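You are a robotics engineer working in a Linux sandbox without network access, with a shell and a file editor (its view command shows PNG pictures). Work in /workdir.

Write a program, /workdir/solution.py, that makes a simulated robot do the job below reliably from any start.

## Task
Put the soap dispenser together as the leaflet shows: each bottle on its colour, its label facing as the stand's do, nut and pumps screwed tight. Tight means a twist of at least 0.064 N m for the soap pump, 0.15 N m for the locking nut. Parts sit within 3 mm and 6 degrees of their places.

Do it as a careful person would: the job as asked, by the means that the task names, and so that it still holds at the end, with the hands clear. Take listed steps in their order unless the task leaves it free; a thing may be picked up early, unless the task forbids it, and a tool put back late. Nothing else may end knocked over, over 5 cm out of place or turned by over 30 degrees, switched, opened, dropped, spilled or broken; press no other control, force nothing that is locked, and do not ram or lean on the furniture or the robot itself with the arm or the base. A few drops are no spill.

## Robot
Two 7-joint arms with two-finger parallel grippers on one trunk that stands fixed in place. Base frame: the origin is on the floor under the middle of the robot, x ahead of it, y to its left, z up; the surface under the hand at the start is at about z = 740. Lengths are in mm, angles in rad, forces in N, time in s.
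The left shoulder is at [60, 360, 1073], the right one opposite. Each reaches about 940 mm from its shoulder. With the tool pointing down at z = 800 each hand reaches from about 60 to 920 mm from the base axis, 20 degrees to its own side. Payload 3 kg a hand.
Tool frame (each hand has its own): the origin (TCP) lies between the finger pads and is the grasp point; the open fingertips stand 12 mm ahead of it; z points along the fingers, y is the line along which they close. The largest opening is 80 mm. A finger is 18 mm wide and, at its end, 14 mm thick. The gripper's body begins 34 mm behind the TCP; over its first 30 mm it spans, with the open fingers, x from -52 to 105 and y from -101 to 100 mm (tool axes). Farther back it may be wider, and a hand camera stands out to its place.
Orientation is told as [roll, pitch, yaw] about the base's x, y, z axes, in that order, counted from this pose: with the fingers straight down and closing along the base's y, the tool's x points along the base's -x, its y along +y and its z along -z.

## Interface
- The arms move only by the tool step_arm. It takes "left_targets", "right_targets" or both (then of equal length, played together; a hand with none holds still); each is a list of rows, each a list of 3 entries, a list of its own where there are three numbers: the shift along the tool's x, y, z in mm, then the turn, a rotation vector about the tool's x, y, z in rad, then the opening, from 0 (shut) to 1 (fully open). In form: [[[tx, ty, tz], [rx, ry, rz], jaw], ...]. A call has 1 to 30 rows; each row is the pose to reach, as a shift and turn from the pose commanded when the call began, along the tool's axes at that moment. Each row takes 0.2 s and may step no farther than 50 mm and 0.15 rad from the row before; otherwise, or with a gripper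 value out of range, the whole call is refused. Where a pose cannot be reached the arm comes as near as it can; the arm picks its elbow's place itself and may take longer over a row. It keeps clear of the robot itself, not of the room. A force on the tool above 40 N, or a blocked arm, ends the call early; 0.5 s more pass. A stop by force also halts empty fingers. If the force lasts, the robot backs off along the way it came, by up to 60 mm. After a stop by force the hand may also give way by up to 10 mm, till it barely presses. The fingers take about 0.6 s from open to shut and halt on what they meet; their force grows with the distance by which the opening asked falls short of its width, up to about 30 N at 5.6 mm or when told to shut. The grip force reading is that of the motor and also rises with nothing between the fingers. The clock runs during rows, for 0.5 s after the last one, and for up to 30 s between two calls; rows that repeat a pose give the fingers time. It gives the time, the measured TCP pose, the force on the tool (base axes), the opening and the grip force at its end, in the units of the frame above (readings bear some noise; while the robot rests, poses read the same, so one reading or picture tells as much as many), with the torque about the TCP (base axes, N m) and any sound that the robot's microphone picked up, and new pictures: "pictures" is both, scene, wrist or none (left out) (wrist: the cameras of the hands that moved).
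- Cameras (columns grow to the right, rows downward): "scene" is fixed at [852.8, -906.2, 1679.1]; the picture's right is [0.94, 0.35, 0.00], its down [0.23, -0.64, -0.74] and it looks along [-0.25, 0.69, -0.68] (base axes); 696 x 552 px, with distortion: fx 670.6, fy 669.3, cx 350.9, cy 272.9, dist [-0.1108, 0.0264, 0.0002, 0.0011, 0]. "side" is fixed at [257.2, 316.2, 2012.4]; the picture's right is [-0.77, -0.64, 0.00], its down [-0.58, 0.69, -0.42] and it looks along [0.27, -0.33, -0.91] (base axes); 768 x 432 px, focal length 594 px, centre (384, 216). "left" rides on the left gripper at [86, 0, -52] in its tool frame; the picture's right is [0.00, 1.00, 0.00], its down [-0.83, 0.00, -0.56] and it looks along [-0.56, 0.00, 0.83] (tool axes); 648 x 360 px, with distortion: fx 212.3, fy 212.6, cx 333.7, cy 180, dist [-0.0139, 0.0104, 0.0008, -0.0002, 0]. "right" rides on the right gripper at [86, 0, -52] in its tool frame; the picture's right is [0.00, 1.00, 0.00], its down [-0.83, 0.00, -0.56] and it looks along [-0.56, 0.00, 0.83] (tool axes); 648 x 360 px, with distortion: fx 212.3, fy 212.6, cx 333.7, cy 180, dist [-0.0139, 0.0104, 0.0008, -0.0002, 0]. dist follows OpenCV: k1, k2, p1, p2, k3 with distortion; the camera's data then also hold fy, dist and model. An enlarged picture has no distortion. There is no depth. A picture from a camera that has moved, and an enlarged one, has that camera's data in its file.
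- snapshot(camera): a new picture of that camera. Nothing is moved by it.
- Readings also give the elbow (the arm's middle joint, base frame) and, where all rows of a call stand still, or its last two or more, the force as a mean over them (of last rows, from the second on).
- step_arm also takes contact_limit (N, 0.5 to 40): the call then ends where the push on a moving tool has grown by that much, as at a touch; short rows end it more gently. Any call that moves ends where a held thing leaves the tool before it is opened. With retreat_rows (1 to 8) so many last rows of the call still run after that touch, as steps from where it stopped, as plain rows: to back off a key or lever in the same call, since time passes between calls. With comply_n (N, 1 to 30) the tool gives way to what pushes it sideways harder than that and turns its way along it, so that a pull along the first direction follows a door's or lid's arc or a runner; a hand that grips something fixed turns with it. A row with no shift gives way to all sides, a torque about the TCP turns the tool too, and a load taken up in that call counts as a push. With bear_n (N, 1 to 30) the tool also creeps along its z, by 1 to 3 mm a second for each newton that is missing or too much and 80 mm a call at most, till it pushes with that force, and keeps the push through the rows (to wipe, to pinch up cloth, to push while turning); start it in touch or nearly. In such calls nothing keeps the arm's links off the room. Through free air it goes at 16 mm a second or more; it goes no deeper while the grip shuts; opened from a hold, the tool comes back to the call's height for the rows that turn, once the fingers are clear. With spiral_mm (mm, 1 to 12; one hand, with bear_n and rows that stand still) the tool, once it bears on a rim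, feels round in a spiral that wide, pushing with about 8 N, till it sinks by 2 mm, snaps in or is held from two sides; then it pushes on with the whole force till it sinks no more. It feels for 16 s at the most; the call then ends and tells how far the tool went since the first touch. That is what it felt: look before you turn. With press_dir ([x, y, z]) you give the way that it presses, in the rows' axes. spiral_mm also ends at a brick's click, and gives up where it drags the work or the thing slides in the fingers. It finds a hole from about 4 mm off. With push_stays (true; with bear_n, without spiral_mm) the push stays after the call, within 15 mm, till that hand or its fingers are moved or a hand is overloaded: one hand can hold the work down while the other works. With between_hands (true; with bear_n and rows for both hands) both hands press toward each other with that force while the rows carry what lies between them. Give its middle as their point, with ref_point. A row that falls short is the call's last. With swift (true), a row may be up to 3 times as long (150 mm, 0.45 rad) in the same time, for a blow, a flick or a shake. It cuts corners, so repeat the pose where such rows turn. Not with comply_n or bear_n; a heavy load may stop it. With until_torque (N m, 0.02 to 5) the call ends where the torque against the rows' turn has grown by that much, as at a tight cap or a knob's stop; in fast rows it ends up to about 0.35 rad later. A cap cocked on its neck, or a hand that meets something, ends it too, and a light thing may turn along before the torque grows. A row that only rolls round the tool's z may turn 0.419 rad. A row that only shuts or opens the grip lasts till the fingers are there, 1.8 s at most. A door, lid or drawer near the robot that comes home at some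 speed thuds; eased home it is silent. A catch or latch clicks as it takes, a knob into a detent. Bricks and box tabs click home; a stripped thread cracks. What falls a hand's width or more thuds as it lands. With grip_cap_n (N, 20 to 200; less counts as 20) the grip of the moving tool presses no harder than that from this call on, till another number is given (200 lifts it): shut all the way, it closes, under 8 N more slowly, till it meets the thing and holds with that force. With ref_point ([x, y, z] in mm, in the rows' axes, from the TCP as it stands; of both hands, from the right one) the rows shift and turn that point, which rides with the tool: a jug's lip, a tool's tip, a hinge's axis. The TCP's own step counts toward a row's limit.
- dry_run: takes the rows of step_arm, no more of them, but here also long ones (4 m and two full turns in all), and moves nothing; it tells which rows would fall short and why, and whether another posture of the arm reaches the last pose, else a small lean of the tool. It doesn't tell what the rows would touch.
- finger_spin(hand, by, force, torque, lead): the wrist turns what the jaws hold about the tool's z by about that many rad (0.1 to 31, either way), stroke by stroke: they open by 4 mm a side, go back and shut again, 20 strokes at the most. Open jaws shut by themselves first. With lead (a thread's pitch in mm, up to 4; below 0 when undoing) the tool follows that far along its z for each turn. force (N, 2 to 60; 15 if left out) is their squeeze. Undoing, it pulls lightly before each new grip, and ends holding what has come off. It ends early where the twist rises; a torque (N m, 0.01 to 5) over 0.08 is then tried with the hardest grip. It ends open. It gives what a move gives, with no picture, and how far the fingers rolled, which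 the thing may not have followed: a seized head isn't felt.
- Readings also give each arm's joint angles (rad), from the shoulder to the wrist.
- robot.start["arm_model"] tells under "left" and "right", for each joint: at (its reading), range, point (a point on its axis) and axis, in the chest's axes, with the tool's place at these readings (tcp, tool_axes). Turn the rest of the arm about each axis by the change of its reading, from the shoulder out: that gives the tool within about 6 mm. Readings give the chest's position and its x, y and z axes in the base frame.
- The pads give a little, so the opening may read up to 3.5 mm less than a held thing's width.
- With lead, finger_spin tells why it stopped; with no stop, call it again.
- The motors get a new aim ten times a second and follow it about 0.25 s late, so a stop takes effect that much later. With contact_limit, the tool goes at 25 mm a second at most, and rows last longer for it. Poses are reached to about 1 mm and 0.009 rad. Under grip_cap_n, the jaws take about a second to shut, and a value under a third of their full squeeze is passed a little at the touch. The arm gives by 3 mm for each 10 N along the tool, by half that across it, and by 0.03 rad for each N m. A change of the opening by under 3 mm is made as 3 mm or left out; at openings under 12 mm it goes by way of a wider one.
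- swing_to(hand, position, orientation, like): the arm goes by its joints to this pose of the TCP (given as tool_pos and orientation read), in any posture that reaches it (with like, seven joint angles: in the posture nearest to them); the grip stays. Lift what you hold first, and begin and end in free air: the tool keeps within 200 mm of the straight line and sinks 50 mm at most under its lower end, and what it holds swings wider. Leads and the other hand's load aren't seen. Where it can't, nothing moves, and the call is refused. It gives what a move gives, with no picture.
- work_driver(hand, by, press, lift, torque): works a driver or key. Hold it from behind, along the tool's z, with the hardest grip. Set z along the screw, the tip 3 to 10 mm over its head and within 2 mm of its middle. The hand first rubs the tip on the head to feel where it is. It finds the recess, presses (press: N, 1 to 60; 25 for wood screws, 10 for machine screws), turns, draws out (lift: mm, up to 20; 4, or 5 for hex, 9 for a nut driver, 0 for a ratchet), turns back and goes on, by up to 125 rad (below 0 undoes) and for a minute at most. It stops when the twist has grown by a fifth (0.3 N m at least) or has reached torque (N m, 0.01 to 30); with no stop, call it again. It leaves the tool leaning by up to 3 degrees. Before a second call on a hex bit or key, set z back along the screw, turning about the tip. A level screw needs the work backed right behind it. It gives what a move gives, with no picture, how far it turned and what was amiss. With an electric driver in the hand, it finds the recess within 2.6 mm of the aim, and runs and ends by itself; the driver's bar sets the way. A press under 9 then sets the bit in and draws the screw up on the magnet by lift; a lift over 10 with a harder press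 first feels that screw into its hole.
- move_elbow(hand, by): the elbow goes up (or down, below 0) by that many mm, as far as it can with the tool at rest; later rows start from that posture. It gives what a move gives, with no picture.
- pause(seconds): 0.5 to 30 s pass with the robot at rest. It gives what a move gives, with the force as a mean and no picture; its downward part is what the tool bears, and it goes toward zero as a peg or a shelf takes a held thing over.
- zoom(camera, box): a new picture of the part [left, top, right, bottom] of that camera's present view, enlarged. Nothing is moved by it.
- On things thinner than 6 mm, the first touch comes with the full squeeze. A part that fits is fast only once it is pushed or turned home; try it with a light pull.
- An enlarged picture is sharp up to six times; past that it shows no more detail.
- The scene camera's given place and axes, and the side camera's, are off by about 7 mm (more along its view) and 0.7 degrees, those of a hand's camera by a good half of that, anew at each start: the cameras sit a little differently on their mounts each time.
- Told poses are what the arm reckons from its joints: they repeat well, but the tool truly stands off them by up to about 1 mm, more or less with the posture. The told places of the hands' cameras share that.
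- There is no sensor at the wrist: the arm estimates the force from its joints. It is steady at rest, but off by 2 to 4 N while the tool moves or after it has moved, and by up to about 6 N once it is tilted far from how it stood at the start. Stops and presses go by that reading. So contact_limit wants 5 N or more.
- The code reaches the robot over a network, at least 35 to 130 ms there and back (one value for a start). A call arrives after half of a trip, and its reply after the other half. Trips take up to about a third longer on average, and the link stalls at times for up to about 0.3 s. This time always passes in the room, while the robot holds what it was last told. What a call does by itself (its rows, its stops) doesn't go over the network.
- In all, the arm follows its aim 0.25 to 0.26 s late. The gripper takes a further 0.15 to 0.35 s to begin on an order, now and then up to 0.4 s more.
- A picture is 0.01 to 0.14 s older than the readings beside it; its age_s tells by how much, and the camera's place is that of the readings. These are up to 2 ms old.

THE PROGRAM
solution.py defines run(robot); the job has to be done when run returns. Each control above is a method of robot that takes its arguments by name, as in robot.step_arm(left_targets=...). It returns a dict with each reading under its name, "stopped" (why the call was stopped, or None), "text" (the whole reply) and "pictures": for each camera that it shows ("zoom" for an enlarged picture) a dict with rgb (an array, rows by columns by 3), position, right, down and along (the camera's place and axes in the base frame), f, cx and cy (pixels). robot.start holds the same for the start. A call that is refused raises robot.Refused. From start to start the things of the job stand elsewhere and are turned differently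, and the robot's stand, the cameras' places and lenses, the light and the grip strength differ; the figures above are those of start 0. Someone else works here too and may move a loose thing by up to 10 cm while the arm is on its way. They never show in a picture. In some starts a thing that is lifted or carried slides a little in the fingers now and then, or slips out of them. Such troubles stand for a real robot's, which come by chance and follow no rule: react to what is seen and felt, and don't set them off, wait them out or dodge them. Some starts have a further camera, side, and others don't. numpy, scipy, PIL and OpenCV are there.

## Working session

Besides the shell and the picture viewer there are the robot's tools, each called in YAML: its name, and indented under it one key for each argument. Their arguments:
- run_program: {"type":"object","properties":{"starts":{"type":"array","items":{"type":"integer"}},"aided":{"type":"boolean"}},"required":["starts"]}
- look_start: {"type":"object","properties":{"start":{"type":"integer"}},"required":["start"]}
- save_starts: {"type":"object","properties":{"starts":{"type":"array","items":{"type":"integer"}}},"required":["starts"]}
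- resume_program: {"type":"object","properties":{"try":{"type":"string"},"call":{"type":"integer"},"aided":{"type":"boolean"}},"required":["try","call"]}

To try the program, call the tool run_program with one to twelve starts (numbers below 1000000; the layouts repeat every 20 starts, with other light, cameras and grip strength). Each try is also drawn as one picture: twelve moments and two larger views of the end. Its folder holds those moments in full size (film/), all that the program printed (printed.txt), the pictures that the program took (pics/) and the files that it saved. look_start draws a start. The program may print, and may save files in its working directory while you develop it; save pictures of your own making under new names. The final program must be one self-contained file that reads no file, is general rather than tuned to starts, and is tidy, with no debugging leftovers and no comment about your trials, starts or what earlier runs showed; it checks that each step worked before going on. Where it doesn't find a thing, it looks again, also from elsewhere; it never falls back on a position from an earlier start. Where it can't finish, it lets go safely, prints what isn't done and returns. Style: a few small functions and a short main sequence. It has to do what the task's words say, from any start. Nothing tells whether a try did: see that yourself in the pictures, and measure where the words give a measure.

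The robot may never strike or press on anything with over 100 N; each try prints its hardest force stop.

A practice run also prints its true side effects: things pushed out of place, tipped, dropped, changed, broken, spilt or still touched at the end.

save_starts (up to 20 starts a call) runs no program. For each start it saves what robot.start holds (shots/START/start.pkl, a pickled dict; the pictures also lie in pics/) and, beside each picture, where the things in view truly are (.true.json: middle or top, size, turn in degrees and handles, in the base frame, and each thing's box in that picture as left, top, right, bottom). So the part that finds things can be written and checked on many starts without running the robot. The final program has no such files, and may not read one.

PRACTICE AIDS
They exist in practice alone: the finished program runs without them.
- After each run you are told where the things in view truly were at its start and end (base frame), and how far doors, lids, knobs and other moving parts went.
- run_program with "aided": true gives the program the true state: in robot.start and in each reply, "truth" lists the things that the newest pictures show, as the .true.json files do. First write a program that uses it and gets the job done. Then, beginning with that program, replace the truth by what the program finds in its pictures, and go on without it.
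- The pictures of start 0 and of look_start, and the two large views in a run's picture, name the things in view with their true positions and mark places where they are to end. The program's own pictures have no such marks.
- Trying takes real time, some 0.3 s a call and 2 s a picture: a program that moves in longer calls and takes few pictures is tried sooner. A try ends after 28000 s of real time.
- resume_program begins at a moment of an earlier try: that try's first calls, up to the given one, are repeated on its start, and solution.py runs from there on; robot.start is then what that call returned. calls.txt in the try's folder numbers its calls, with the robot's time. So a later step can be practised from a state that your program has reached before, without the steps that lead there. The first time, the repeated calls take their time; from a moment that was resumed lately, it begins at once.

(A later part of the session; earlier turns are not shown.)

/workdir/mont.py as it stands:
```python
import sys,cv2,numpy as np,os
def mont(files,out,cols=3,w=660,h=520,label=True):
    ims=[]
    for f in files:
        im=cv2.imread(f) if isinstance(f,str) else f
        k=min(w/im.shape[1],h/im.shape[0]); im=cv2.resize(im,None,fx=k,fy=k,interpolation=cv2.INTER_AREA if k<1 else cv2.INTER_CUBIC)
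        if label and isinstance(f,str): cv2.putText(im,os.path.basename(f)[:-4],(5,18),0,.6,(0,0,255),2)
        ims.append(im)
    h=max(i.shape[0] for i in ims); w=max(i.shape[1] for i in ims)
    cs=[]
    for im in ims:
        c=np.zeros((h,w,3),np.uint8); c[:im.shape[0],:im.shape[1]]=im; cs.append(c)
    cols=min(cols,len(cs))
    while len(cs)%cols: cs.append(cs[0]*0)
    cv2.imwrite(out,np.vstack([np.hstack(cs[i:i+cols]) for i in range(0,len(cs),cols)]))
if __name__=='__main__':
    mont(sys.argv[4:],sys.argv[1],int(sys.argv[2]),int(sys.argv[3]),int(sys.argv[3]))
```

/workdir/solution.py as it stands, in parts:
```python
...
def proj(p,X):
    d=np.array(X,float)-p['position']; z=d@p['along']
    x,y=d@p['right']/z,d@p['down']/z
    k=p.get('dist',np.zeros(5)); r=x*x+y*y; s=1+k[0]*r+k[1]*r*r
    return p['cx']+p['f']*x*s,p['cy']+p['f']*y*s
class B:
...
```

View /workdir/v/a.png

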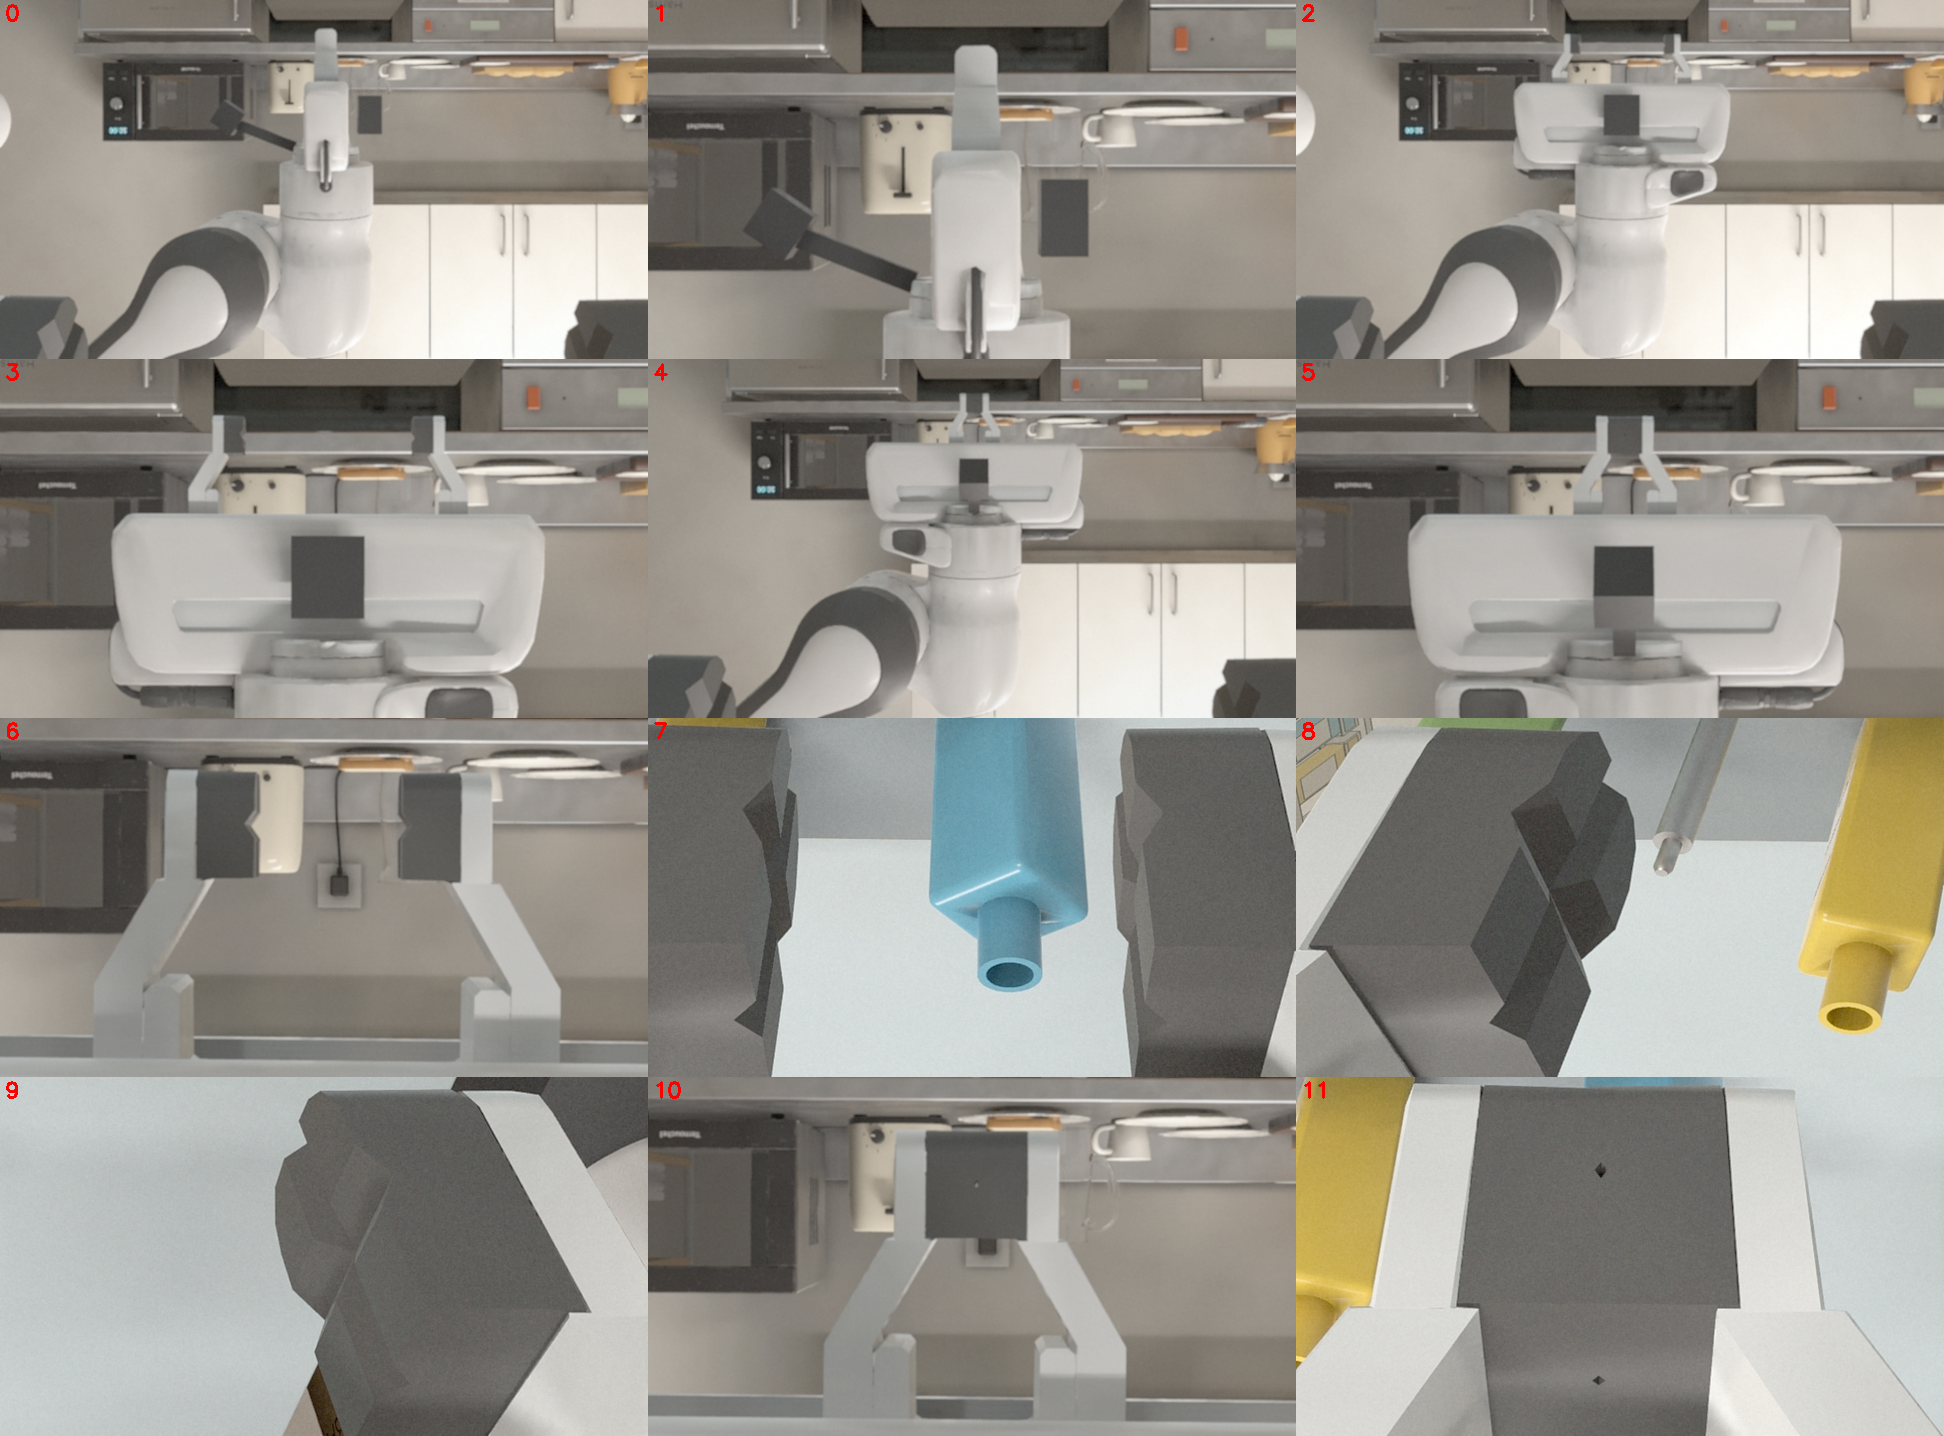

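```bash
cd /workdir; mkdir -p src
cat > src/a_geometry.py <<'EOF'
"""Assemble the soap dispenser: bottles, locking bar, nut, pumps. Lengths in mm, angles in rad."""
import itertools
from dataclasses import dataclass, field

import cv2
import numpy as np
from scipy import ndimage
from scipy.spatial.transform import Rotation

# ---------------------------------------------------------------- geometry

X, Y, Z = np.eye(3)
QUARTER = np.pi / 2


def pose(at=(0, 0, 0), turn=(0, 0, 0)):
    """4x4 poses from positions and rotation vectors; both may be batches."""
    at, turn = np.broadcast_arrays(np.array(at, float), np.array(turn, float))
    T = np.zeros(at.shape[:-1] + (4, 4))
    T[..., :3, :3] = Rotation.from_rotvec(turn.reshape(-1, 3).copy()).as_matrix().reshape(at.shape + (3,))
    T[..., :3, 3], T[..., 3, 3] = at, 1
    return T


def spun(axis, angle):
    return pose(turn=np.multiply.outer(angle, axis))


def inverse(T):
    return np.linalg.inv(T)


def turn_of(R):
    return Rotation.from_matrix(R[..., :3, :3]).as_rotvec()


def carry(T, points):
    return points @ np.swapaxes(T[..., :3, :3], -1, -2) + T[..., None, :3, 3]


def point(T, local):
    return T[..., :3, :3] @ np.array(local, float) + T[..., :3, 3]


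def nudged(T, step, pivot=(0, 0, 0)):
    """T shifted and turned (base axes) about a point of its own."""
    middle = point(T, pivot)
    return pose(middle + step[..., :3], step[..., 3:]) @ pose(-middle) @ T


def length(v):
    return np.linalg.norm(v, axis=-1)


def unit(v):
    return v / np.maximum(length(v), 1e-9)[..., None]


def block(a, b, z0, z1, x=0, y=0, r=0):
    """An upright prism of half widths a and b, its upright edges rounded by r."""
    return x, y, z0, z1, a, b, r


def rod(r, z0, z1, x=0, y=0):
    return block(r, r, z0, z1, x, y, r)


def distance(points, bodies):
    """Signed distance from points to the nearest of the bodies, each a pose and its prisms."""
    best = np.full(points.shape[:-1], 1e3, np.float32)
    for T, prisms in bodies:
        px, py, pz = np.moveaxis(((points - T[:3, 3]) @ T[:3, :3]).astype(np.float32), -1, 0).copy()
        for x, y, z0, z1, a, b, r in prisms:
            u, v = abs(px - x) - (a - r), abs(py - y) - (b - r)
            side = np.sqrt(u.clip(0) ** 2 + v.clip(0) ** 2) + np.maximum(u, v).clip(None, 0) - r
            end = np.maximum(z0 - pz, pz - z1)
            gap = np.sqrt(side.clip(0) ** 2 + end.clip(0) ** 2) + np.maximum(side, end).clip(None, 0)
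            best = np.minimum(best, gap)
    return best


def first_hit(origin, rays, bodies, grow=-0.7):
    """How many ray lengths from the origin each ray meets one of the bodies."""
    best = np.full(len(rays), np.inf)
    for T, prisms in bodies:
        start, way = (origin - T[:3, 3]) @ T[:3, :3], (rays @ T[:3, :3]).T + 1e-9
        for x, y, z0, z1, a, b, r in prisms:
            o = start - (x, y, (z0 + z1) / 2)
            rounding = 0 if r == a else 0.3 * r
            half = np.maximum(np.array([a - rounding, b - rounding, (z1 - z0) / 2]) + grow, 0.1)
            mid, reach = -o[:, None] / way, half[:, None] / abs(way)
            near, far = (mid - reach).max(0), (mid + reach).min(0)
            if r == a:
                flat = way[0] ** 2 + way[1] ** 2
                mid = -(o[:2] @ way[:2]) / flat
                square = mid ** 2 - (o[:2] @ o[:2] - half[0] ** 2) / flat
                reach = np.sign(square) * np.sqrt(abs(square))
                near, far = np.maximum(near, mid - reach), np.minimum(far, mid + reach)
            best = np.where((near < far) & (near > 0), np.minimum(best, near), best)
    return best
EOF
cat > measure.py <<'EOF'
exec(open('src/a_geometry.py').read())
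import pickle,sys
from mont import mont
def outline(pr,z,n=8):
    x,y,_,_,a,b,r=pr; P=[];Tn=[]
    if r==a:
        t=np.linspace(0,2*np.pi,32,endpoint=False)
        return np.c_[x+r*np.cos(t),y+r*np.sin(t),z+0*t],np.c_[-np.sin(t),np.cos(t),0*t]
    s=np.linspace(-.9,.9,14)
    for k in(-1,1):
        P+=[np.c_[x+s*(a-r),y+k*b+0*s,z+0*s],np.c_[x+k*a+0*s,y+s*(b-r),z+0*s]];Tn+=[np.tile(X,(14,1)),np.tile(Y,(14,1))]
    return np.vstack(P),np.vstack(Tn)
def edges(T,prs,eye):
    e=point(inverse(T),eye);P=[];Tn=[]
    for pr in prs:
        x,y,z0,z1,a,b,r=pr
        for z in ([z0] if z0 is z1 else [z0,z1]):
            p,t=outline(pr,z);P.append(p);Tn.append(t)
        if z0 is not z1:
            zz=z0+(z1-z0)*np.linspace(.1,.9,12)
            for i,j in([(0,0)] if r==a else [(1,1),(1,-1),(-1,1),(-1,-1)]):
                c=np.array([x+i*(a-r),y+j*(b-r),0]);n=unit(np.cross(Z,e-c))
                for k in((-1,1) if r else (0,)):
                    P.append(c+k*r*n+np.outer(zz,Z));Tn.append(np.tile(Z,(12,1)))
    return carry(T,np.vstack(P)),np.vstack(Tn)@T[:3,:3].T
def cam(d,v):
    T=np.eye(4);T[:3,:3]=np.c_[d['right'],d['down'],d['along']];T[:3,3]=d['position']
    h=d['hand'][0]
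    T=T@pose([v[h+str(i)] for i in range(3)],[v[h+str(i)]/300 for i in range(3,6)])
    k='v%d'%d['i']
    if k+'x' in v: T=pose([v[k+c] for c in 'xyz'])@T
    return T
def prj(d,v,P):
    q=carry(inverse(cam(d,v)),P); return q[:,:2]/q[:,2:]*d['f']*(1+v.get('f'+d['hand'][0],0)/300)+[d['cx']+v.get('pc',0),d['cy']+v.get('pc',0)]
def solve(D,model,v,prior,sched=(8,6,4,3,2,1.5,1.2,1,1),out=None):
    v0=dict(v);keys=list(prior)
    def pts(d,v):
        eye=cam(d,v)[:3,3];E=[edges(T,s+m,eye) for T,s,m in model(v)]
        return np.vstack([e[0] for e in E]),np.vstack([e[1] for e in E]),eye
    for sg in sched:
        A=[];B=[];ims=[]
        for d in D:
            P,Tn,eye=pts(d,v);uv=prj(d,v,P);t=unit(prj(d,v,P+Tn*.1)-uv);n=np.c_[-t[:,1],t[:,0]]
            ok=(first_hit(eye,P-eye,[(T,s) for T,s,m in model(v)],-.2)>1)&(uv>3).all(1)&(uv<[644,356]).all(1)
            im=cv2.GaussianBlur(np.sqrt(d['rgb'].astype('float32'))*16,(0,0),max(.8,sg/4))
            s=np.arange(-3*sg-1,3*sg+1.1,.5);g=(uv[ok,None]+s[:,None]*n[ok,None]).astype('float32')
            pr=cv2.remap(im,g[...,0],g[...,1],cv2.INTER_LINEAR,borderMode=cv2.BORDER_REPLICATE);e=length(pr[:,2:]-pr[:,:-2])**2;s=s[1:-1]
            w=e*np.exp(-s**2/2/sg**2);r=(w@s)/(w.sum(1)+1e-9);W=np.sqrt(w.max(1)/(w.max(1)+40+.3*e.max(1)))
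            J=[]
            for k in keys:
                u=dict(v);u[k]+=.01;J.append(((prj(d,u,pts(d,u)[0])-uv)*n).sum(1)[ok]/.01)
            A.append(np.array(J).T*W[:,None]);B.append(r*W)
            a=cv2.resize(d['rgb'][:,:,::-1],None,fx=1.5,fy=1.5)
            for p in uv[ok]: cv2.circle(a,tuple(np.round(((p+.5)*1.5-.5)*8).astype(int)),7,(0,0,255),-1,cv2.LINE_AA,3)
            ims.append(a)
        A=np.vstack(A)/sg;B=np.hstack(B)/sg;L=np.array([1/prior[k]**2 for k in keys])
        H=A.T@A+np.diag(L);dx=np.linalg.solve(H,A.T@B-L*np.array([v[k]-v0[k] for k in keys]))
        for k,x in zip(keys,dx): v[k]+=x*(1.5 if sg<2 else 1)
    print(' '.join(f'{k}={v[k]:.2f}' for k in keys),'rms',np.sqrt((B**2).mean()))
    if out: mont([ims[i] for i in out],'v/a.png',2,972,540)
    return v
def load(run):
    D=pickle.load(open(f'runs/{run}/D.pkl','rb'))
    for i,d in enumerate(D): d['i']=i
    return D
EOF
cat > m1.py <<'EOF'
from measure import *
D=load('004_start18')
v=dict({h+str(i):0. for h in 'lr' for i in range(6)},sx=655,sy=60,sz=751,pt=8,pitch=62,dr=14,dz=9,post=118,pr=7,ph=109,bx=535,by=60,bz=751,bp=62,bh=13,be=118,bs=4.2,pc=0,fl=0,fr=0,pw=26.5,pz=33,sh=125,ih=122)
def model(v):
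    dz=v['dz'];t=15;pt=v['pt'];pz=v['pz']
    return [(pose([v['sx'],v['sy'],v['sz']]),[block(40,135,0,pt)]+[rod(v['pr'],pt,v['ph'],0,k*v['post']) for k in(-1,1)]+[rod(3,v['ph'],v['sh'],0,-v['post'])],[rod(v['dr'],dz,dz,0,k*v['pitch']) for k in(-1,0,1)]+[block(v['pw'],v['pw'],pz,pz,0,k*v['pitch']) for k in(-1,0,1)]),
      (pose([v['bx'],v['by'],v['bz']]),[],[block(26,132,t,t)]+[rod(v['bh'],t,t,0,k*v['bp']) for k in(-1,0,1)]+[rod(v['bs'],t,t,0,k*v['be']) for k in(-1,1)])]
DD=[d for d in D if d['tag'] in('stand',)]
cal={h+str(i):2 for h in 'lr' for i in range(6)}
v=solve(DD,model,v,dict(cal,sx=1,sy=1,sz=1,bx=1,by=1,bz=1))
DD=[d for d in D if d['tag'] in('stand','pocket','bar')]
v=solve(DD,model,v,{k:2 for k in v if k not in('pc','fl','fr','ih')},sched=(4,3,3,2,2,1.5,1.2,1,1),out=[0,4,6,8])
pickle.dump(v,open('v18.pkl','wb'))
for d in DD:
    for c in 'xyz': v['v%d%s'%(d['i'],c)]=0.
v=solve(DD,model,v,{k:.3 if k[0]=='v' else 2 for k in v},sched=(2,2,1.5,1.2,1,1),out=[0,4,6,8])
EOF
time python3 m1.py
```

```text
l0=2.64 l1=-0.48 l2=-1.60 l3=1.50 l4=-2.95 l5=-1.21 r0=1.72 r1=1.67 r2=6.41 r3=0.72 r4=0.97 r5=-2.77 sx=654.98 sy=60.71 sz=751.09 bx=534.35 by=60.67 bz=750.66 rms 0.4339759645968767
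l0=1.58 l1=-0.68 l2=-2.22 l3=0.84 l4=-2.10 l5=-0.85 r0=1.92 r1=1.06 r2=6.74 r3=-0.03 r4=0.91 r5=-2.64 sx=654.82 sy=60.76 sz=755.22 pt=5.93 pitch=61.77 dr=14.94 dz=7.48 post=118.49 pr=5.90 ph=107.21 bx=534.81 by=60.79 bz=751.56 bp=62.10 bh=12.80 be=118.33 bs=3.78 pw=24.87 pz=25.95 sh=120.65 rms 0.36480625788847837
l0=1.03 l1=-1.01 l2=0.42 l3=1.01 l4=-2.03 l5=-1.13 r0=1.75 r1=0.65 r2=9.87 r3=0.13 r4=0.77 r5=-2.38 sx=654.90 sy=60.62 sz=754.90 pt=6.39 pitch=62.05 dr=14.99 dz=7.59 post=118.84 pr=5.92 ph=107.62 bx=534.14 by=60.63 bz=751.44 bp=62.26 bh=12.91 be=118.53 bs=3.87 pc=-0.43 fl=-3.42 fr=-4.29 pw=25.06 pz=25.82 sh=120.95 ih=122.00 v0x=0.23 v0y=-0.16 v0z=0.05 v1x=0.35 v1y=-0.33 v1z=0.25 v2x=-0.13 v2y=-0.35 v2z=0.46 v3x=0.37 v3y=-0.26 v3z=0.58 v4x=0.19 v4y=-0.33 v4z=0.01 v5x=-0.03 v5y=-0.43 v5z=0.38 v6x=0.64 v6y=-0.06 v6z=-0.06 v7x=-0.51 v7y=-0.11 v7z=-0.63 v8x=-0.44 v8y=0.03 v8z=-0.38 v9x=-0.29 v9y=-0.07 v9z=-0.48 v12x=-0.40 v12y=0.45 v12z=-0.22 v18x=0.26 v18y=0.28 v18z=-0.24 v19x=-0.12 v19y=0.25 v19z=-0.04 v20x=-0.24 v20y=0.44 v20z=0.26 v21x=0.23 v21y=0.23 v21z=0.00 v22x=0.19 v22y=0.03 v22z=-0.00 v23x=-0.28 v23y=0.39 v23z=0.05 rms 0.35048504182667706
real	0m47.905s
user	0m48.279s
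sys	0m0.586s
```

View /workdir/v/a.png

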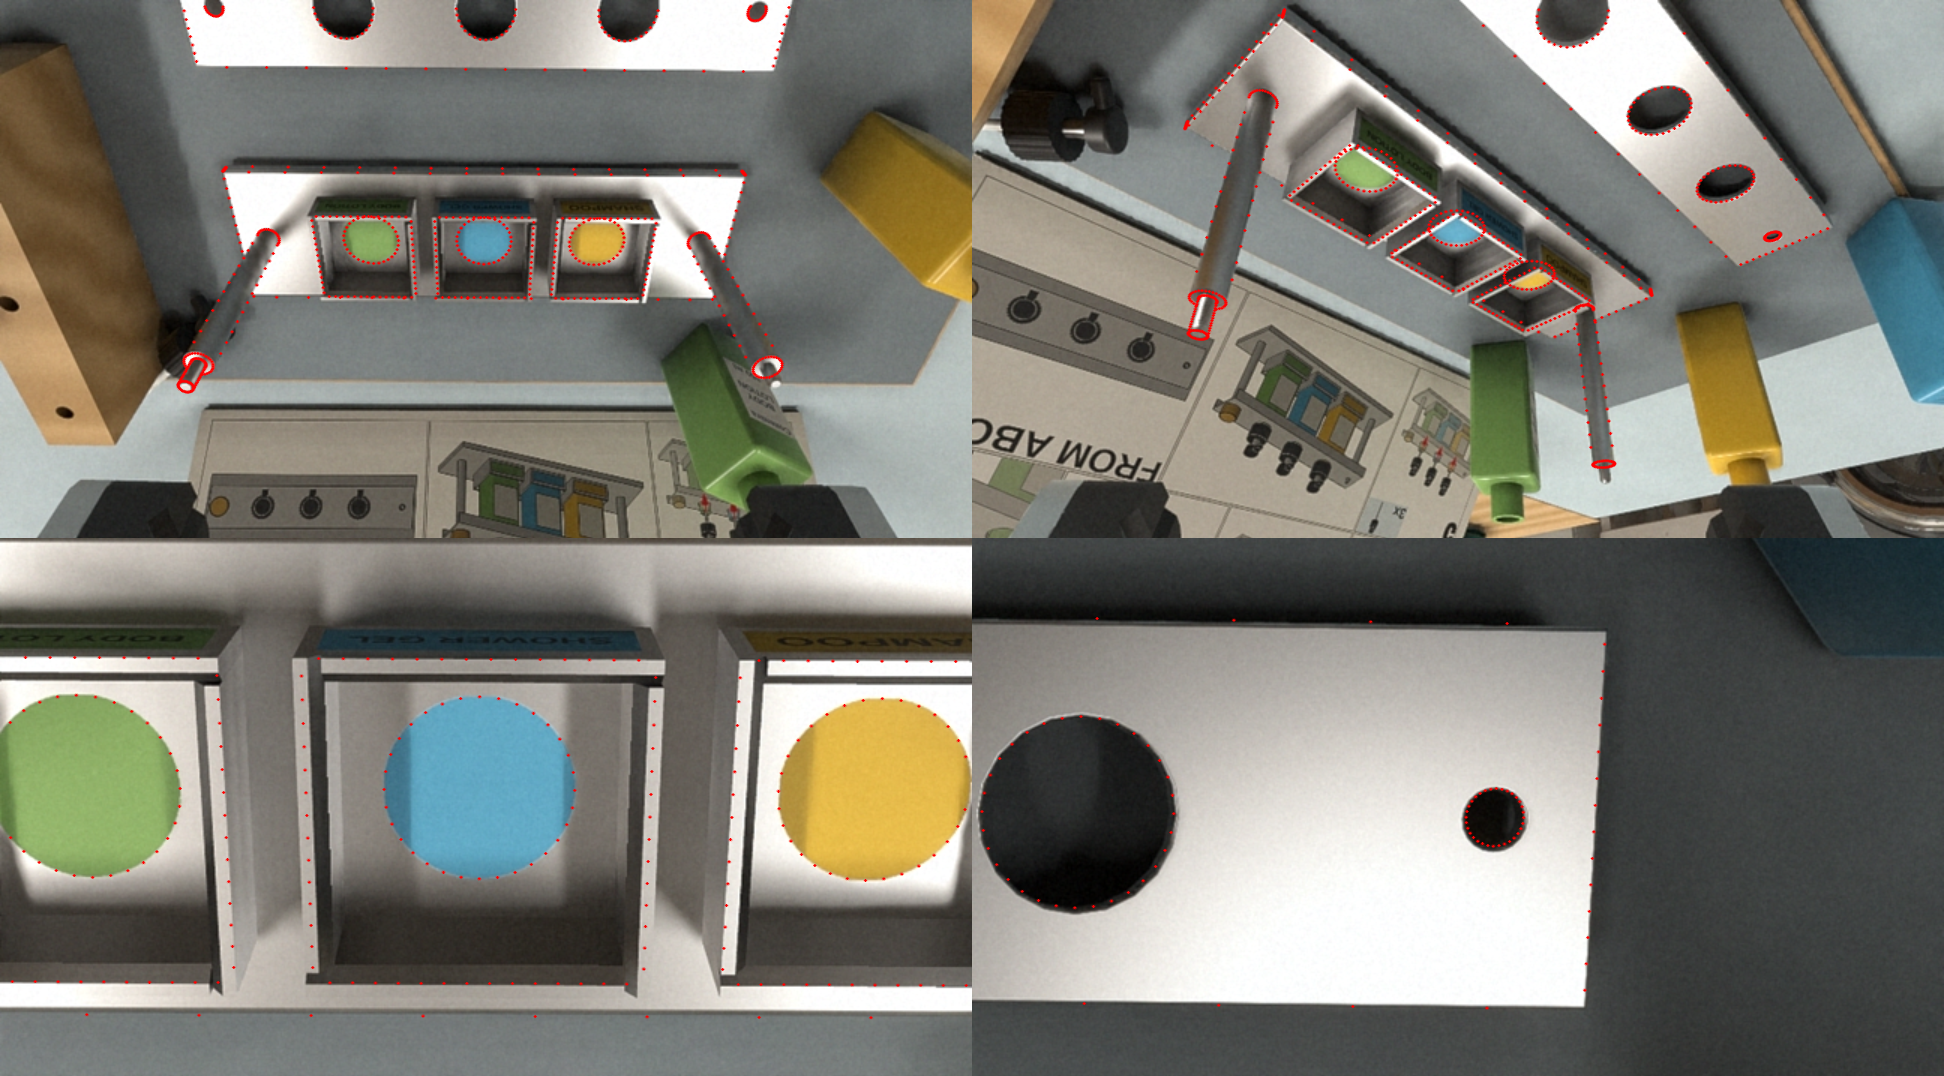

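```bash
cd /workdir; cat > m2.py <<'EOF'
from measure import *
import glob,json
from scipy.optimize import least_squares
run=sys.argv[1]
sift=cv2.SIFT_create(1500,contrastThreshold=.02)
D=load(run)
for hand in('left','right'):
  for kind in('wide','zoom'):
    V=[]
    if kind=='wide':
      for f in sorted(glob.glob(f'runs/{run}/pics/*_{hand}.png')):
        d=json.load(open(f[:-3]+'json'));k,de=sift.detectAndCompute(cv2.imread(f,0),None)
        K=np.array([[d['f'],0,d['cx']],[0,d['fy'],d['cy']],[0,0,1]])
        d['xy']=cv2.undistortPoints(np.array([p.pt for p in k])[:,None],K,np.array(d['dist']))[:,0];d['de']=de;V.append(d)
    else:
      for d in D:
        if d['hand']!=hand: continue
        k,de=sift.detectAndCompute(cv2.cvtColor(d['rgb'],cv2.COLOR_RGB2GRAY),None)
        if len(k)<20: continue
        d['xy']=(np.array([p.pt for p in k])-[d['cx'],d['cy']])/d['f'];d['de']=de;V.append(d)
    for d in V:
        T=np.eye(4);T[:3,:3]=np.c_[d['right'],d['down'],d['along']];T[:3,3]=d['position'];d['T']=T
    M=[]
    for i,j in itertools.combinations(range(len(V)),2):
        if length(V[i]['T'][:3,3]-V[j]['T'][:3,3])<30: continue
        for a,b in cv2.BFMatcher().knnMatch(V[i]['de'],V[j]['de'],2):
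            if a.distance<.7*b.distance: M.append([i,j,*V[i]['xy'][a.queryIdx],*V[j]['xy'][a.trainIdx]])
    M=np.array(M);Ts=np.array([d['T'] for d in V])
    def res(x,M):
        T=Ts@pose(x[:3],x[3:6]/300);o=[]
        for c in(0,1):
            t=T[M[:,c].astype(int)];xy=M[:,2+2*c:4+2*c]/(1+x[6:8]/300);xy=xy*(1+x[8]/300*(xy**2).sum(1))[:,None]
            o.append((t[:,:3,3],unit(np.einsum('nij,nj->ni',t[:,:3,:3],np.c_[xy,np.ones(len(M))]))))
        b=unit(o[1][0]-o[0][0]);n0=np.cross(b,o[0][1]);n1=np.cross(b,o[1][1])
        return (n0*o[1][1]).sum(1)/np.sqrt(length(n0)**2+length(n1)**2)*300
    for nfree in (6,9):
      x=np.zeros(9)
      for th in(8,4,2,1):
        m=M[abs(res(x,M))<th]
        r=least_squares(lambda y:res(np.r_[y,np.zeros(9-nfree)],m),x[:nfree],loss='cauchy',f_scale=th/3);x[:nfree]=r.x
      print(hand,kind,len(M),len(m),x.round(2),np.median(abs(r.fun)).round(3))
EOF
python3 m2.py 004_start18; python3 -c "
import pickle,numpy as np
for s in range(8):
    d=pickle.load(open(f'shots/{s}/start.pkl','rb'))
    for h in ('left','right'):
        p=d['pictures'][h]; print(s,h,(p['position']-d[h+'_tool_pos']).round(1),p['along'],p['right'],p['f'],p['fy'],p['cx'],p['cy'],p['dist'][:2],p['rgb'].shape)
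"
```

```text
left wide 2921 1798 [ 1.66 -1.86  0.56  0.73 -1.94 -0.7   0.    0.    0.  ] 0.245
left wide 2921 1802 [ 1.43 -1.9  -0.64  0.4  -1.86 -0.72  0.23  0.94 -0.58] 0.238
left zoom 1896 650 [ 0.23 -1.31  1.44  1.   -1.19 -1.34  0.    0.    0.  ] 0.169
left zoom 1896 651 [-0.17 -1.7   2.    0.73 -1.   -1.34 -0.8  -0.    0.35] 0.158
right wide 5595 2034 [ 0.67  2.06  8.61  0.62  2.26 -3.27  0.    0.    0.  ] 0.296
right wide 5595 2039 [ 0.44  1.73  7.64  0.48  2.28 -3.21  1.36  0.69  0.24] 0.292
right zoom 3852 539 [ 0.16  1.28  9.9   0.35  2.53 -3.51  0.    0.    0.  ] 0.19
right zoom 3852 550 [ 1.71 -0.1   1.19 -1.86  1.31 -3.02  6.49  7.43 -0.69] 0.212
0 left [-87.4   0.2  53.9] [ 5.619e-01  8.000e-04 -8.272e-01] [-2.e-03  1.e+00 -4.e-04] 212.3 212.6 333.7 180.0 [-0.0139  0.0104] (360, 648, 3)
0 right [-86.6  -0.1  52.5] [ 0.5618  0.0009 -0.8273] [-1.e-03  1.e+00  4.e-04] 212.3 212.6 333.7 180.0 [-0.0139  0.0104] (360, 648, 3)
1 left [-87.2   0.2  54.2] [ 0.5633 -0.0012 -0.8262] [-2.0e-04  1.0e+00 -1.6e-03] 212.3 212.6 333.7 180.0 [-0.0139  0.0104] (360, 648, 3)
1 right [-86.6  -0.1  52.3] [ 5.625e-01  7.000e-04 -8.267e-01] [-1.5e-03  1.0e+00 -2.0e-04] 212.3 212.6 333.7 180.0 [-0.0139  0.0104] (360, 648, 3)
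2 left [-87.4   0.   54.3] [ 0.5629  0.0012 -0.8265] [-1.6e-03  1.0e+00  4.0e-04] 212.3 212.6 333.7 180.0 [-0.0139  0.0104] (360, 648, 3)
2 right [-86.8  -0.4  52.3] [ 5.631e-01  8.000e-04 -8.264e-01] [-9.e-04  1.e+00  4.e-04] 212.3 212.6 333.7 180.0 [-0.0139  0.0104] (360, 648, 3)
3 left [-87.2   0.2  53.7] [ 0.5632 -0.0013 -0.8263] [ 9.0e-04  1.0e+00 -1.1e-03] 212.3 212.6 333.7 180.0 [-0.0139  0.0104] (360, 648, 3)
3 right [-86.4  -0.1  52.8] [ 5.631e-01 -6.000e-04 -8.264e-01] [ 4.e-04  1.e+00 -4.e-04] 212.3 212.6 333.7 180.0 [-0.0139  0.0104] (360, 648, 3)
4 left [-87.1  -0.1  54.1] [ 0.5626  0.0014 -0.8268] [-1.2e-03  1.0e+00  9.0e-04] 212.3 212.6 333.7 180.0 [-0.0139  0.0104] (360, 648, 3)
4 right [-86.6  -0.5  52.7] [ 0.5605  0.0026 -0.8281] [-0.0063  1.     -0.0012] 212.3 212.6 333.7 180.0 [-0.0139  0.0104] (360, 648, 3)
5 left [-87.9  -0.3  53.7] [ 0.5621  0.0009 -0.827 ] [-0.003   1.     -0.0011] 212.3 212.6 333.7 180.0 [-0.0139  0.0104] (360, 648, 3)
5 right [-86.5  -0.3  52.3] [ 5.622e-01 -2.000e-04 -8.270e-01] [-0.0016  1.     -0.0014] 212.3 212.6 333.7 180.0 [-0.0139  0.0104] (360, 648, 3)
6 left [-87.1   0.   54.1] [ 0.5618  0.     -0.8273] [6.e-04 1.e+00 5.e-04] 212.3 212.6 333.7 180.0 [-0.0139  0.0104] (360, 648, 3)
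6 right [-86.5  -0.1  52.4] [ 5.617e-01  4.000e-04 -8.273e-01] [6.e-04 1.e+00 9.e-04] 212.3 212.6 333.7 180.0 [-0.0139  0.0104] (360, 648, 3)
7 left [-87.2   0.   54.2] [ 5.634e-01  7.000e-04 -8.262e-01] [-3.e-04  1.e+00  6.e-04] 212.3 212.6 333.7 180.0 [-0.0139  0.0104] (360, 648, 3)
7 right [-86.4   0.   52.3] [ 5.628e-01  1.000e-04 -8.266e-01] [7.e-04 1.e+00 6.e-04] 212.3 212.6 333.7 180.0 [-0.0139  0.0104] (360, 648, 3)
```

```bash
cd /workdir; cat > m3.py <<'EOF'
from measure import *
for run in('004_start18',):
  last=None
  for d in load(run):
    if d['pos']==last: continue
    last=d['pos']
    R=Rotation.from_euler('xyz',d['ori']).as_matrix()@np.diag([-1,1,-1])
    C=np.c_[d['right'],d['down'],d['along']]
    print(d['hand'],d['pos'],d['ori'],(R.T@(d['position']-d['pos'])).round(1),(R.T@C)[:,2].round(4))
EOF
python3 m3.py; python3 -c "
import cv2,numpy as np
ims=[]
for s in range(12):
  ims.append(np.hstack([cv2.imread(f'shots/{s}/pics/000_{h}.png')[225:325,165:505] for h in('left','right')]))
cv2.imwrite('v/a.png',np.hstack([np.vstack(ims[:6]),np.vstack(ims[6:])]))"
```

```text
right [556.3, 58.3, 1011.7] [0.002, 0.001, 0.0] [ 86.2   0.  -52.5] [-5.624e-01 -1.000e-04  8.267e-01]
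right [642.7, 59.4, 1030.6] [-0.005, 0.374, -0.007] [ 86.4  -0.3 -52.1] [-0.563   0.0011  0.8265]
right [656.1, -37.9, 1011.0] [0.0, -0.002, 1.576] [ 86.7   0.9 -53.2] [-0.5628 -0.0023  0.8265]
right [596.0, 118.4, 1018.4] [-0.004, 0.072, -0.789] [ 86.6  -0.2 -52.4] [-0.5618  0.0021  0.8273]
right [534.4, -62.5, 962.0] [-0.005, -0.365, 0.789] [ 86.7   0.1 -52.1] [-0.5641  0.0013  0.8257]
right [695.8, 12.4, 1025.0] [-0.002, 0.157, 2.271] [ 86.1   0.1 -52. ] [-0.5618 -0.0015  0.8272]
right [646.7, 60.5, 934.5] [0.0, 0.244, -0.007] [ 86.5  -0.3 -52.7] [-0.5625  0.0026  0.8268]
right [562.4, 60.1, 939.2] [0.004, 0.506, 0.005] [ 86.5  -0.3 -52.6] [-5.601e-01 -3.000e-04  8.284e-01]
right [465.7, -49.1, 846.9] [-0.002, 0.253, 0.0] [ 86.5  -0.2 -52.4] [-5.604e-01  3.000e-04  8.282e-01]
right [393.0, -67.5, 844.9] [-0.002, -0.365, 0.304] [ 85.7   0.5 -52.3] [-0.5625  0.0009  0.8268]
right [657.1, -318.5, 939.6] [0.005, -0.543, 1.573] [ 87.1   0.1 -51.6] [-0.5621 -0.0024  0.827 ]
right [713.2, -193.8, 939.1] [0.003, 0.332, 1.573] [ 86.8  -0.2 -52.1] [-5.637e-01 -3.000e-04  8.259e-01]
left [557.1, 60.7, 1012.8] [0.0, 0.0, 0.0] [ 87.3  -0.2 -54.2] [-0.5623  0.0015  0.827 ]
left [655.5, 60.4, 1032.4] [0.002, 0.417, -0.004] [ 87.8  -0.  -54.4] [-5.632e-01  4.000e-04  8.263e-01]
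left [654.3, 157.9, 1012.1] [-0.002, 0.0, -1.568] [ 87.1  -0.7 -54.9] [-0.5613  0.0012  0.8276]
left [596.6, 1.4, 1018.8] [0.003, 0.07, 0.787] [ 87.2  -0.2 -54.2] [-0.5628  0.0014  0.8266]
left [504.6, 209.6, 990.0] [-0.004, -0.37, -0.785] [ 87.1  -0.  -54.4] [-0.5607  0.0018  0.828 ]
left [695.6, 107.7, 1024.2] [-0.01, 0.157, -2.269] [ 87.3  -0.9 -54.4] [-0.5604  0.0027  0.8283]
left [419.7, 348.1, 960.4] [0.005, -0.372, -1.049] [ 87.    0.8 -54.3] [-5.589e-01  8.000e-04  8.293e-01]
left [496.8, 215.1, 965.2] [0.002, 0.426, -1.049] [ 87.3  -0.  -54.1] [-5.619e-01  7.000e-04  8.272e-01]
left [756.7, 323.1, 1165.4] [-0.005, -0.279, -1.044] [ 87.8   0.  -54.2] [-0.5638  0.0026  0.826 ]
left [537.8, 74.0, 1178.3] [0.002, -0.108, 0.004] [ 87.7   0.3 -54.5] [-0.5614 -0.0034  0.8276]
left [500.1, 154.0, 1153.8] [-0.004, -0.895, -1.573] [ 87.3  -0.3 -54.4] [-0.5611  0.0016  0.8278]
right [500.6, -199.7, 999.6] [0.0, -0.002, -0.002] [ 86.4  -0.1 -52.4] [-0.562   0.0014  0.8271]
left [500.1, 154.1, 1153.8] [-0.004, -0.895, -1.573] [ 87.2  -0.3 -54.4] [-0.5611  0.0016  0.8278]
right [500.1, -200.2, 999.6] [0.002, 0.002, 1.573] [ 86.5  -0.2 -52.4] [-5.641e-01 -2.000e-04  8.258e-01]
left [500.1, 154.1, 1153.8] [-0.004, -0.895, -1.573] [ 87.2  -0.3 -54.4] [-0.5611  0.0016  0.8278]
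right [500.1, -200.3, 999.6] [0.002, 0.002, 1.573] [ 86.4  -0.2 -52.4] [-5.641e-01 -2.000e-04  8.258e-01]
```

View /workdir/v/a.png

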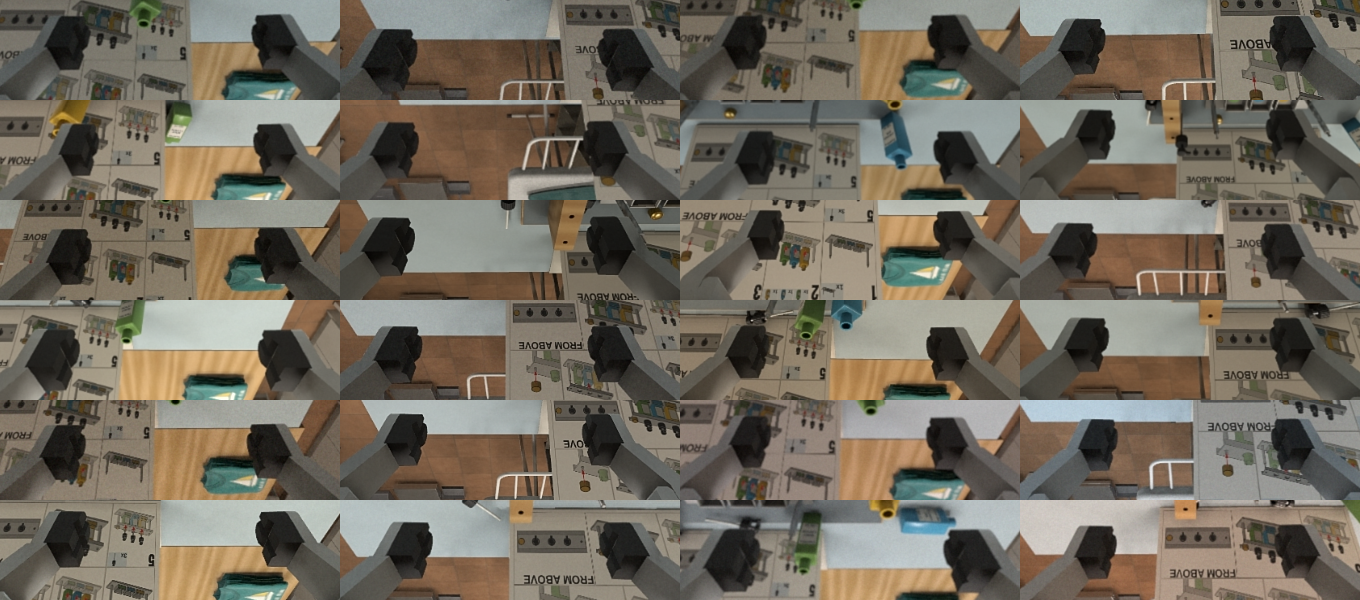

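```bash
cd /workdir
cat > m4.py <<'EOF'
from measure import *
import shutil
D=load('004_start18'); v=pickle.load(open('v18.pkl','rb')); v['pc']=-.5
def six(v,n): return pose([v[n+c] for c in 'xyz'],[v[n+c]/60 for c in 'abc'])
def add(**k): v.update(k); return {a:3 for a in k}
pr=add(Bx=485,By=235,Bz=751,Bc=-143*1.047,Bh=100,Br=3,Bn=11,Bi=8,Bt=121,B0=102,Bw=21);v.update(Ba=0,Bb=0)
def model(v):
    t=v['Bt'];return [(six(v,'B'),[block(v['Bw'],v['Bw'],0,v['Bh'],r=v['Br']),rod(v['Bn'],v['B0'],t)],[rod(v['Bi'],t,t)])]
solve([D[24],D[25],D[27]],model,v,pr,sched=(10,8,6,4,3,3,2,2,1.5,1.5),out=[0,1]);shutil.copy('v/a.png','v/1.png')
pr=add(Px=714,Py=-190,Pz=764,Pa=0,Pb=0,Pc=0,Qx=657,Qy=-183,Qz=811,Qa=0,Qb=0,tr=2.5,c0=73,c1=95,cr=14.7,h0=106,hr=11,sr=4);v.update(Qc=0)
def model(v):
    s=[rod(v['tr'],0,v['c0']),rod(v['cr'],v['c0'],v['c1']),rod(v['sr'],v['c1'],v['h0']),rod(v['hr'],v['h0'],116)]
    return [(six(v,'P')@spun(Z,np.radians(73))@spun(X,QUARTER)@pose([0,0,-58]),s,[]),(six(v,'Q')@spun(X,-.07)@pose([0,0,-58]),s,[])]
VV=[D[i] for i in(13,14,15,16,17)]
solve(VV,model,v,{k:5 for k in pr if k[0] in 'PQ'},sched=(14,12,10,8,6,4))
solve(VV,model,v,pr,sched=(6,4,3,3,2,2,1.5,1.5),out=[1,3]);shutil.copy('v/a.png','v/2.png')
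pr=add(Nx=456,Ny=-48,Nz=740,nr=12.3,nh=14)
model=lambda v:[(pose([v['Nx'],v['Ny'],v['Nz']]),[rod(v['nr'],0,v['nh'])],[])]
solve([D[10],D[11],D[2],D[13]],model,v,pr,sched=(10,8,6,4,3,3,2,2))
pr=add(Rx=655,Ry=-155,Ra=90,Rb=16,Rz=829,Rp=62,Rr=4,Wx=625,Wy=60,Wi=4,Wz=751)
def model(v):
    z=v['Rz'];w=v['Wz']
    return [(pose([v['Rx'],v['Ry'],0]),[block(v['Ra'],v['Rb'],751,z)],[rod(v['Rr'],z,z,k*v['Rp']) for k in(-1,0,1)]),(pose([v['Wx'],v['Wy'],0]),[],[block(150-v['Wi'],290-v['Wi'],w,w)])]
solve([D[i] for i in(13,15,17,0,5,27,26,30)],model,v,pr,sched=(10,8,6,4,3,3,2,2,1.5,1),out=[0,2]);shutil.copy('v/a.png','v/3.png')
cv2.imwrite('v/a.png',cv2.resize(np.vstack([cv2.imread(f'v/{i}.png') for i in(1,2,3)]),None,fx=.8,fy=.8,interpolation=cv2.INTER_AREA))
def tri(obs):
    A=np.zeros((3,3));b=np.zeros(3)
    for i,u,w in obs:
        d=D[i];T=cam(d,v);r=unit(T[:3,:3]@[(u-d['cx'])/d['f'],(w-d['cy'])/d['f'],1]);M=np.eye(3)-np.outer(r,r);A+=M;b+=M@T[:3,3]
    return np.linalg.solve(A,b).round()
print('leaf bottom -y',tri([(26,1538-1296,163),(27,237,528-359)]),'top -y',tri([(26,1597-1296,312),(27,221,668-359)]),'top +y',tri([(26,1783-1296,188),(27,432,669-359)]))
EOF
python3 m4.py
```

```text
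Bx=486.09 By=234.89 Bz=751.59 Bc=-150.17 Bh=99.88 Br=2.81 Bn=7.82 Bi=7.76 Bt=121.07 B0=100.34 Bw=20.59 rms 0.36962703614991904
Px=713.24 Py=-192.07 Pz=765.00 Pa=0.36 Pb=1.14 Pc=0.63 Qx=654.68 Qy=-178.26 Qz=812.07 Qa=9.55 Qb=0.65 rms 0.3703890292119443
Px=712.86 Py=-192.20 Pz=765.79 Pa=0.08 Pb=0.24 Pc=0.16 Qx=654.92 Qy=-179.22 Qz=811.96 Qa=9.31 Qb=0.10 tr=2.45 c0=75.13 c1=94.32 cr=14.95 h0=106.37 hr=10.38 sr=3.80 rms 0.3815573076658846
Nx=455.74 Ny=-46.95 Nz=740.82 nr=12.05 nh=14.90 rms 0.38078019132938545
Rx=649.91 Ry=-154.20 Ra=95.43 Rb=17.96 Rz=829.78 Rp=69.61 Rr=3.57 Wx=624.71 Wy=61.13 Wi=2.12 Wz=751.37 rms 0.3614519942090092
leaf bottom -y [ 810. -136.  721.] top -y [ 970. -137. 1001.] top +y [ 957.  284. 1004.]
```

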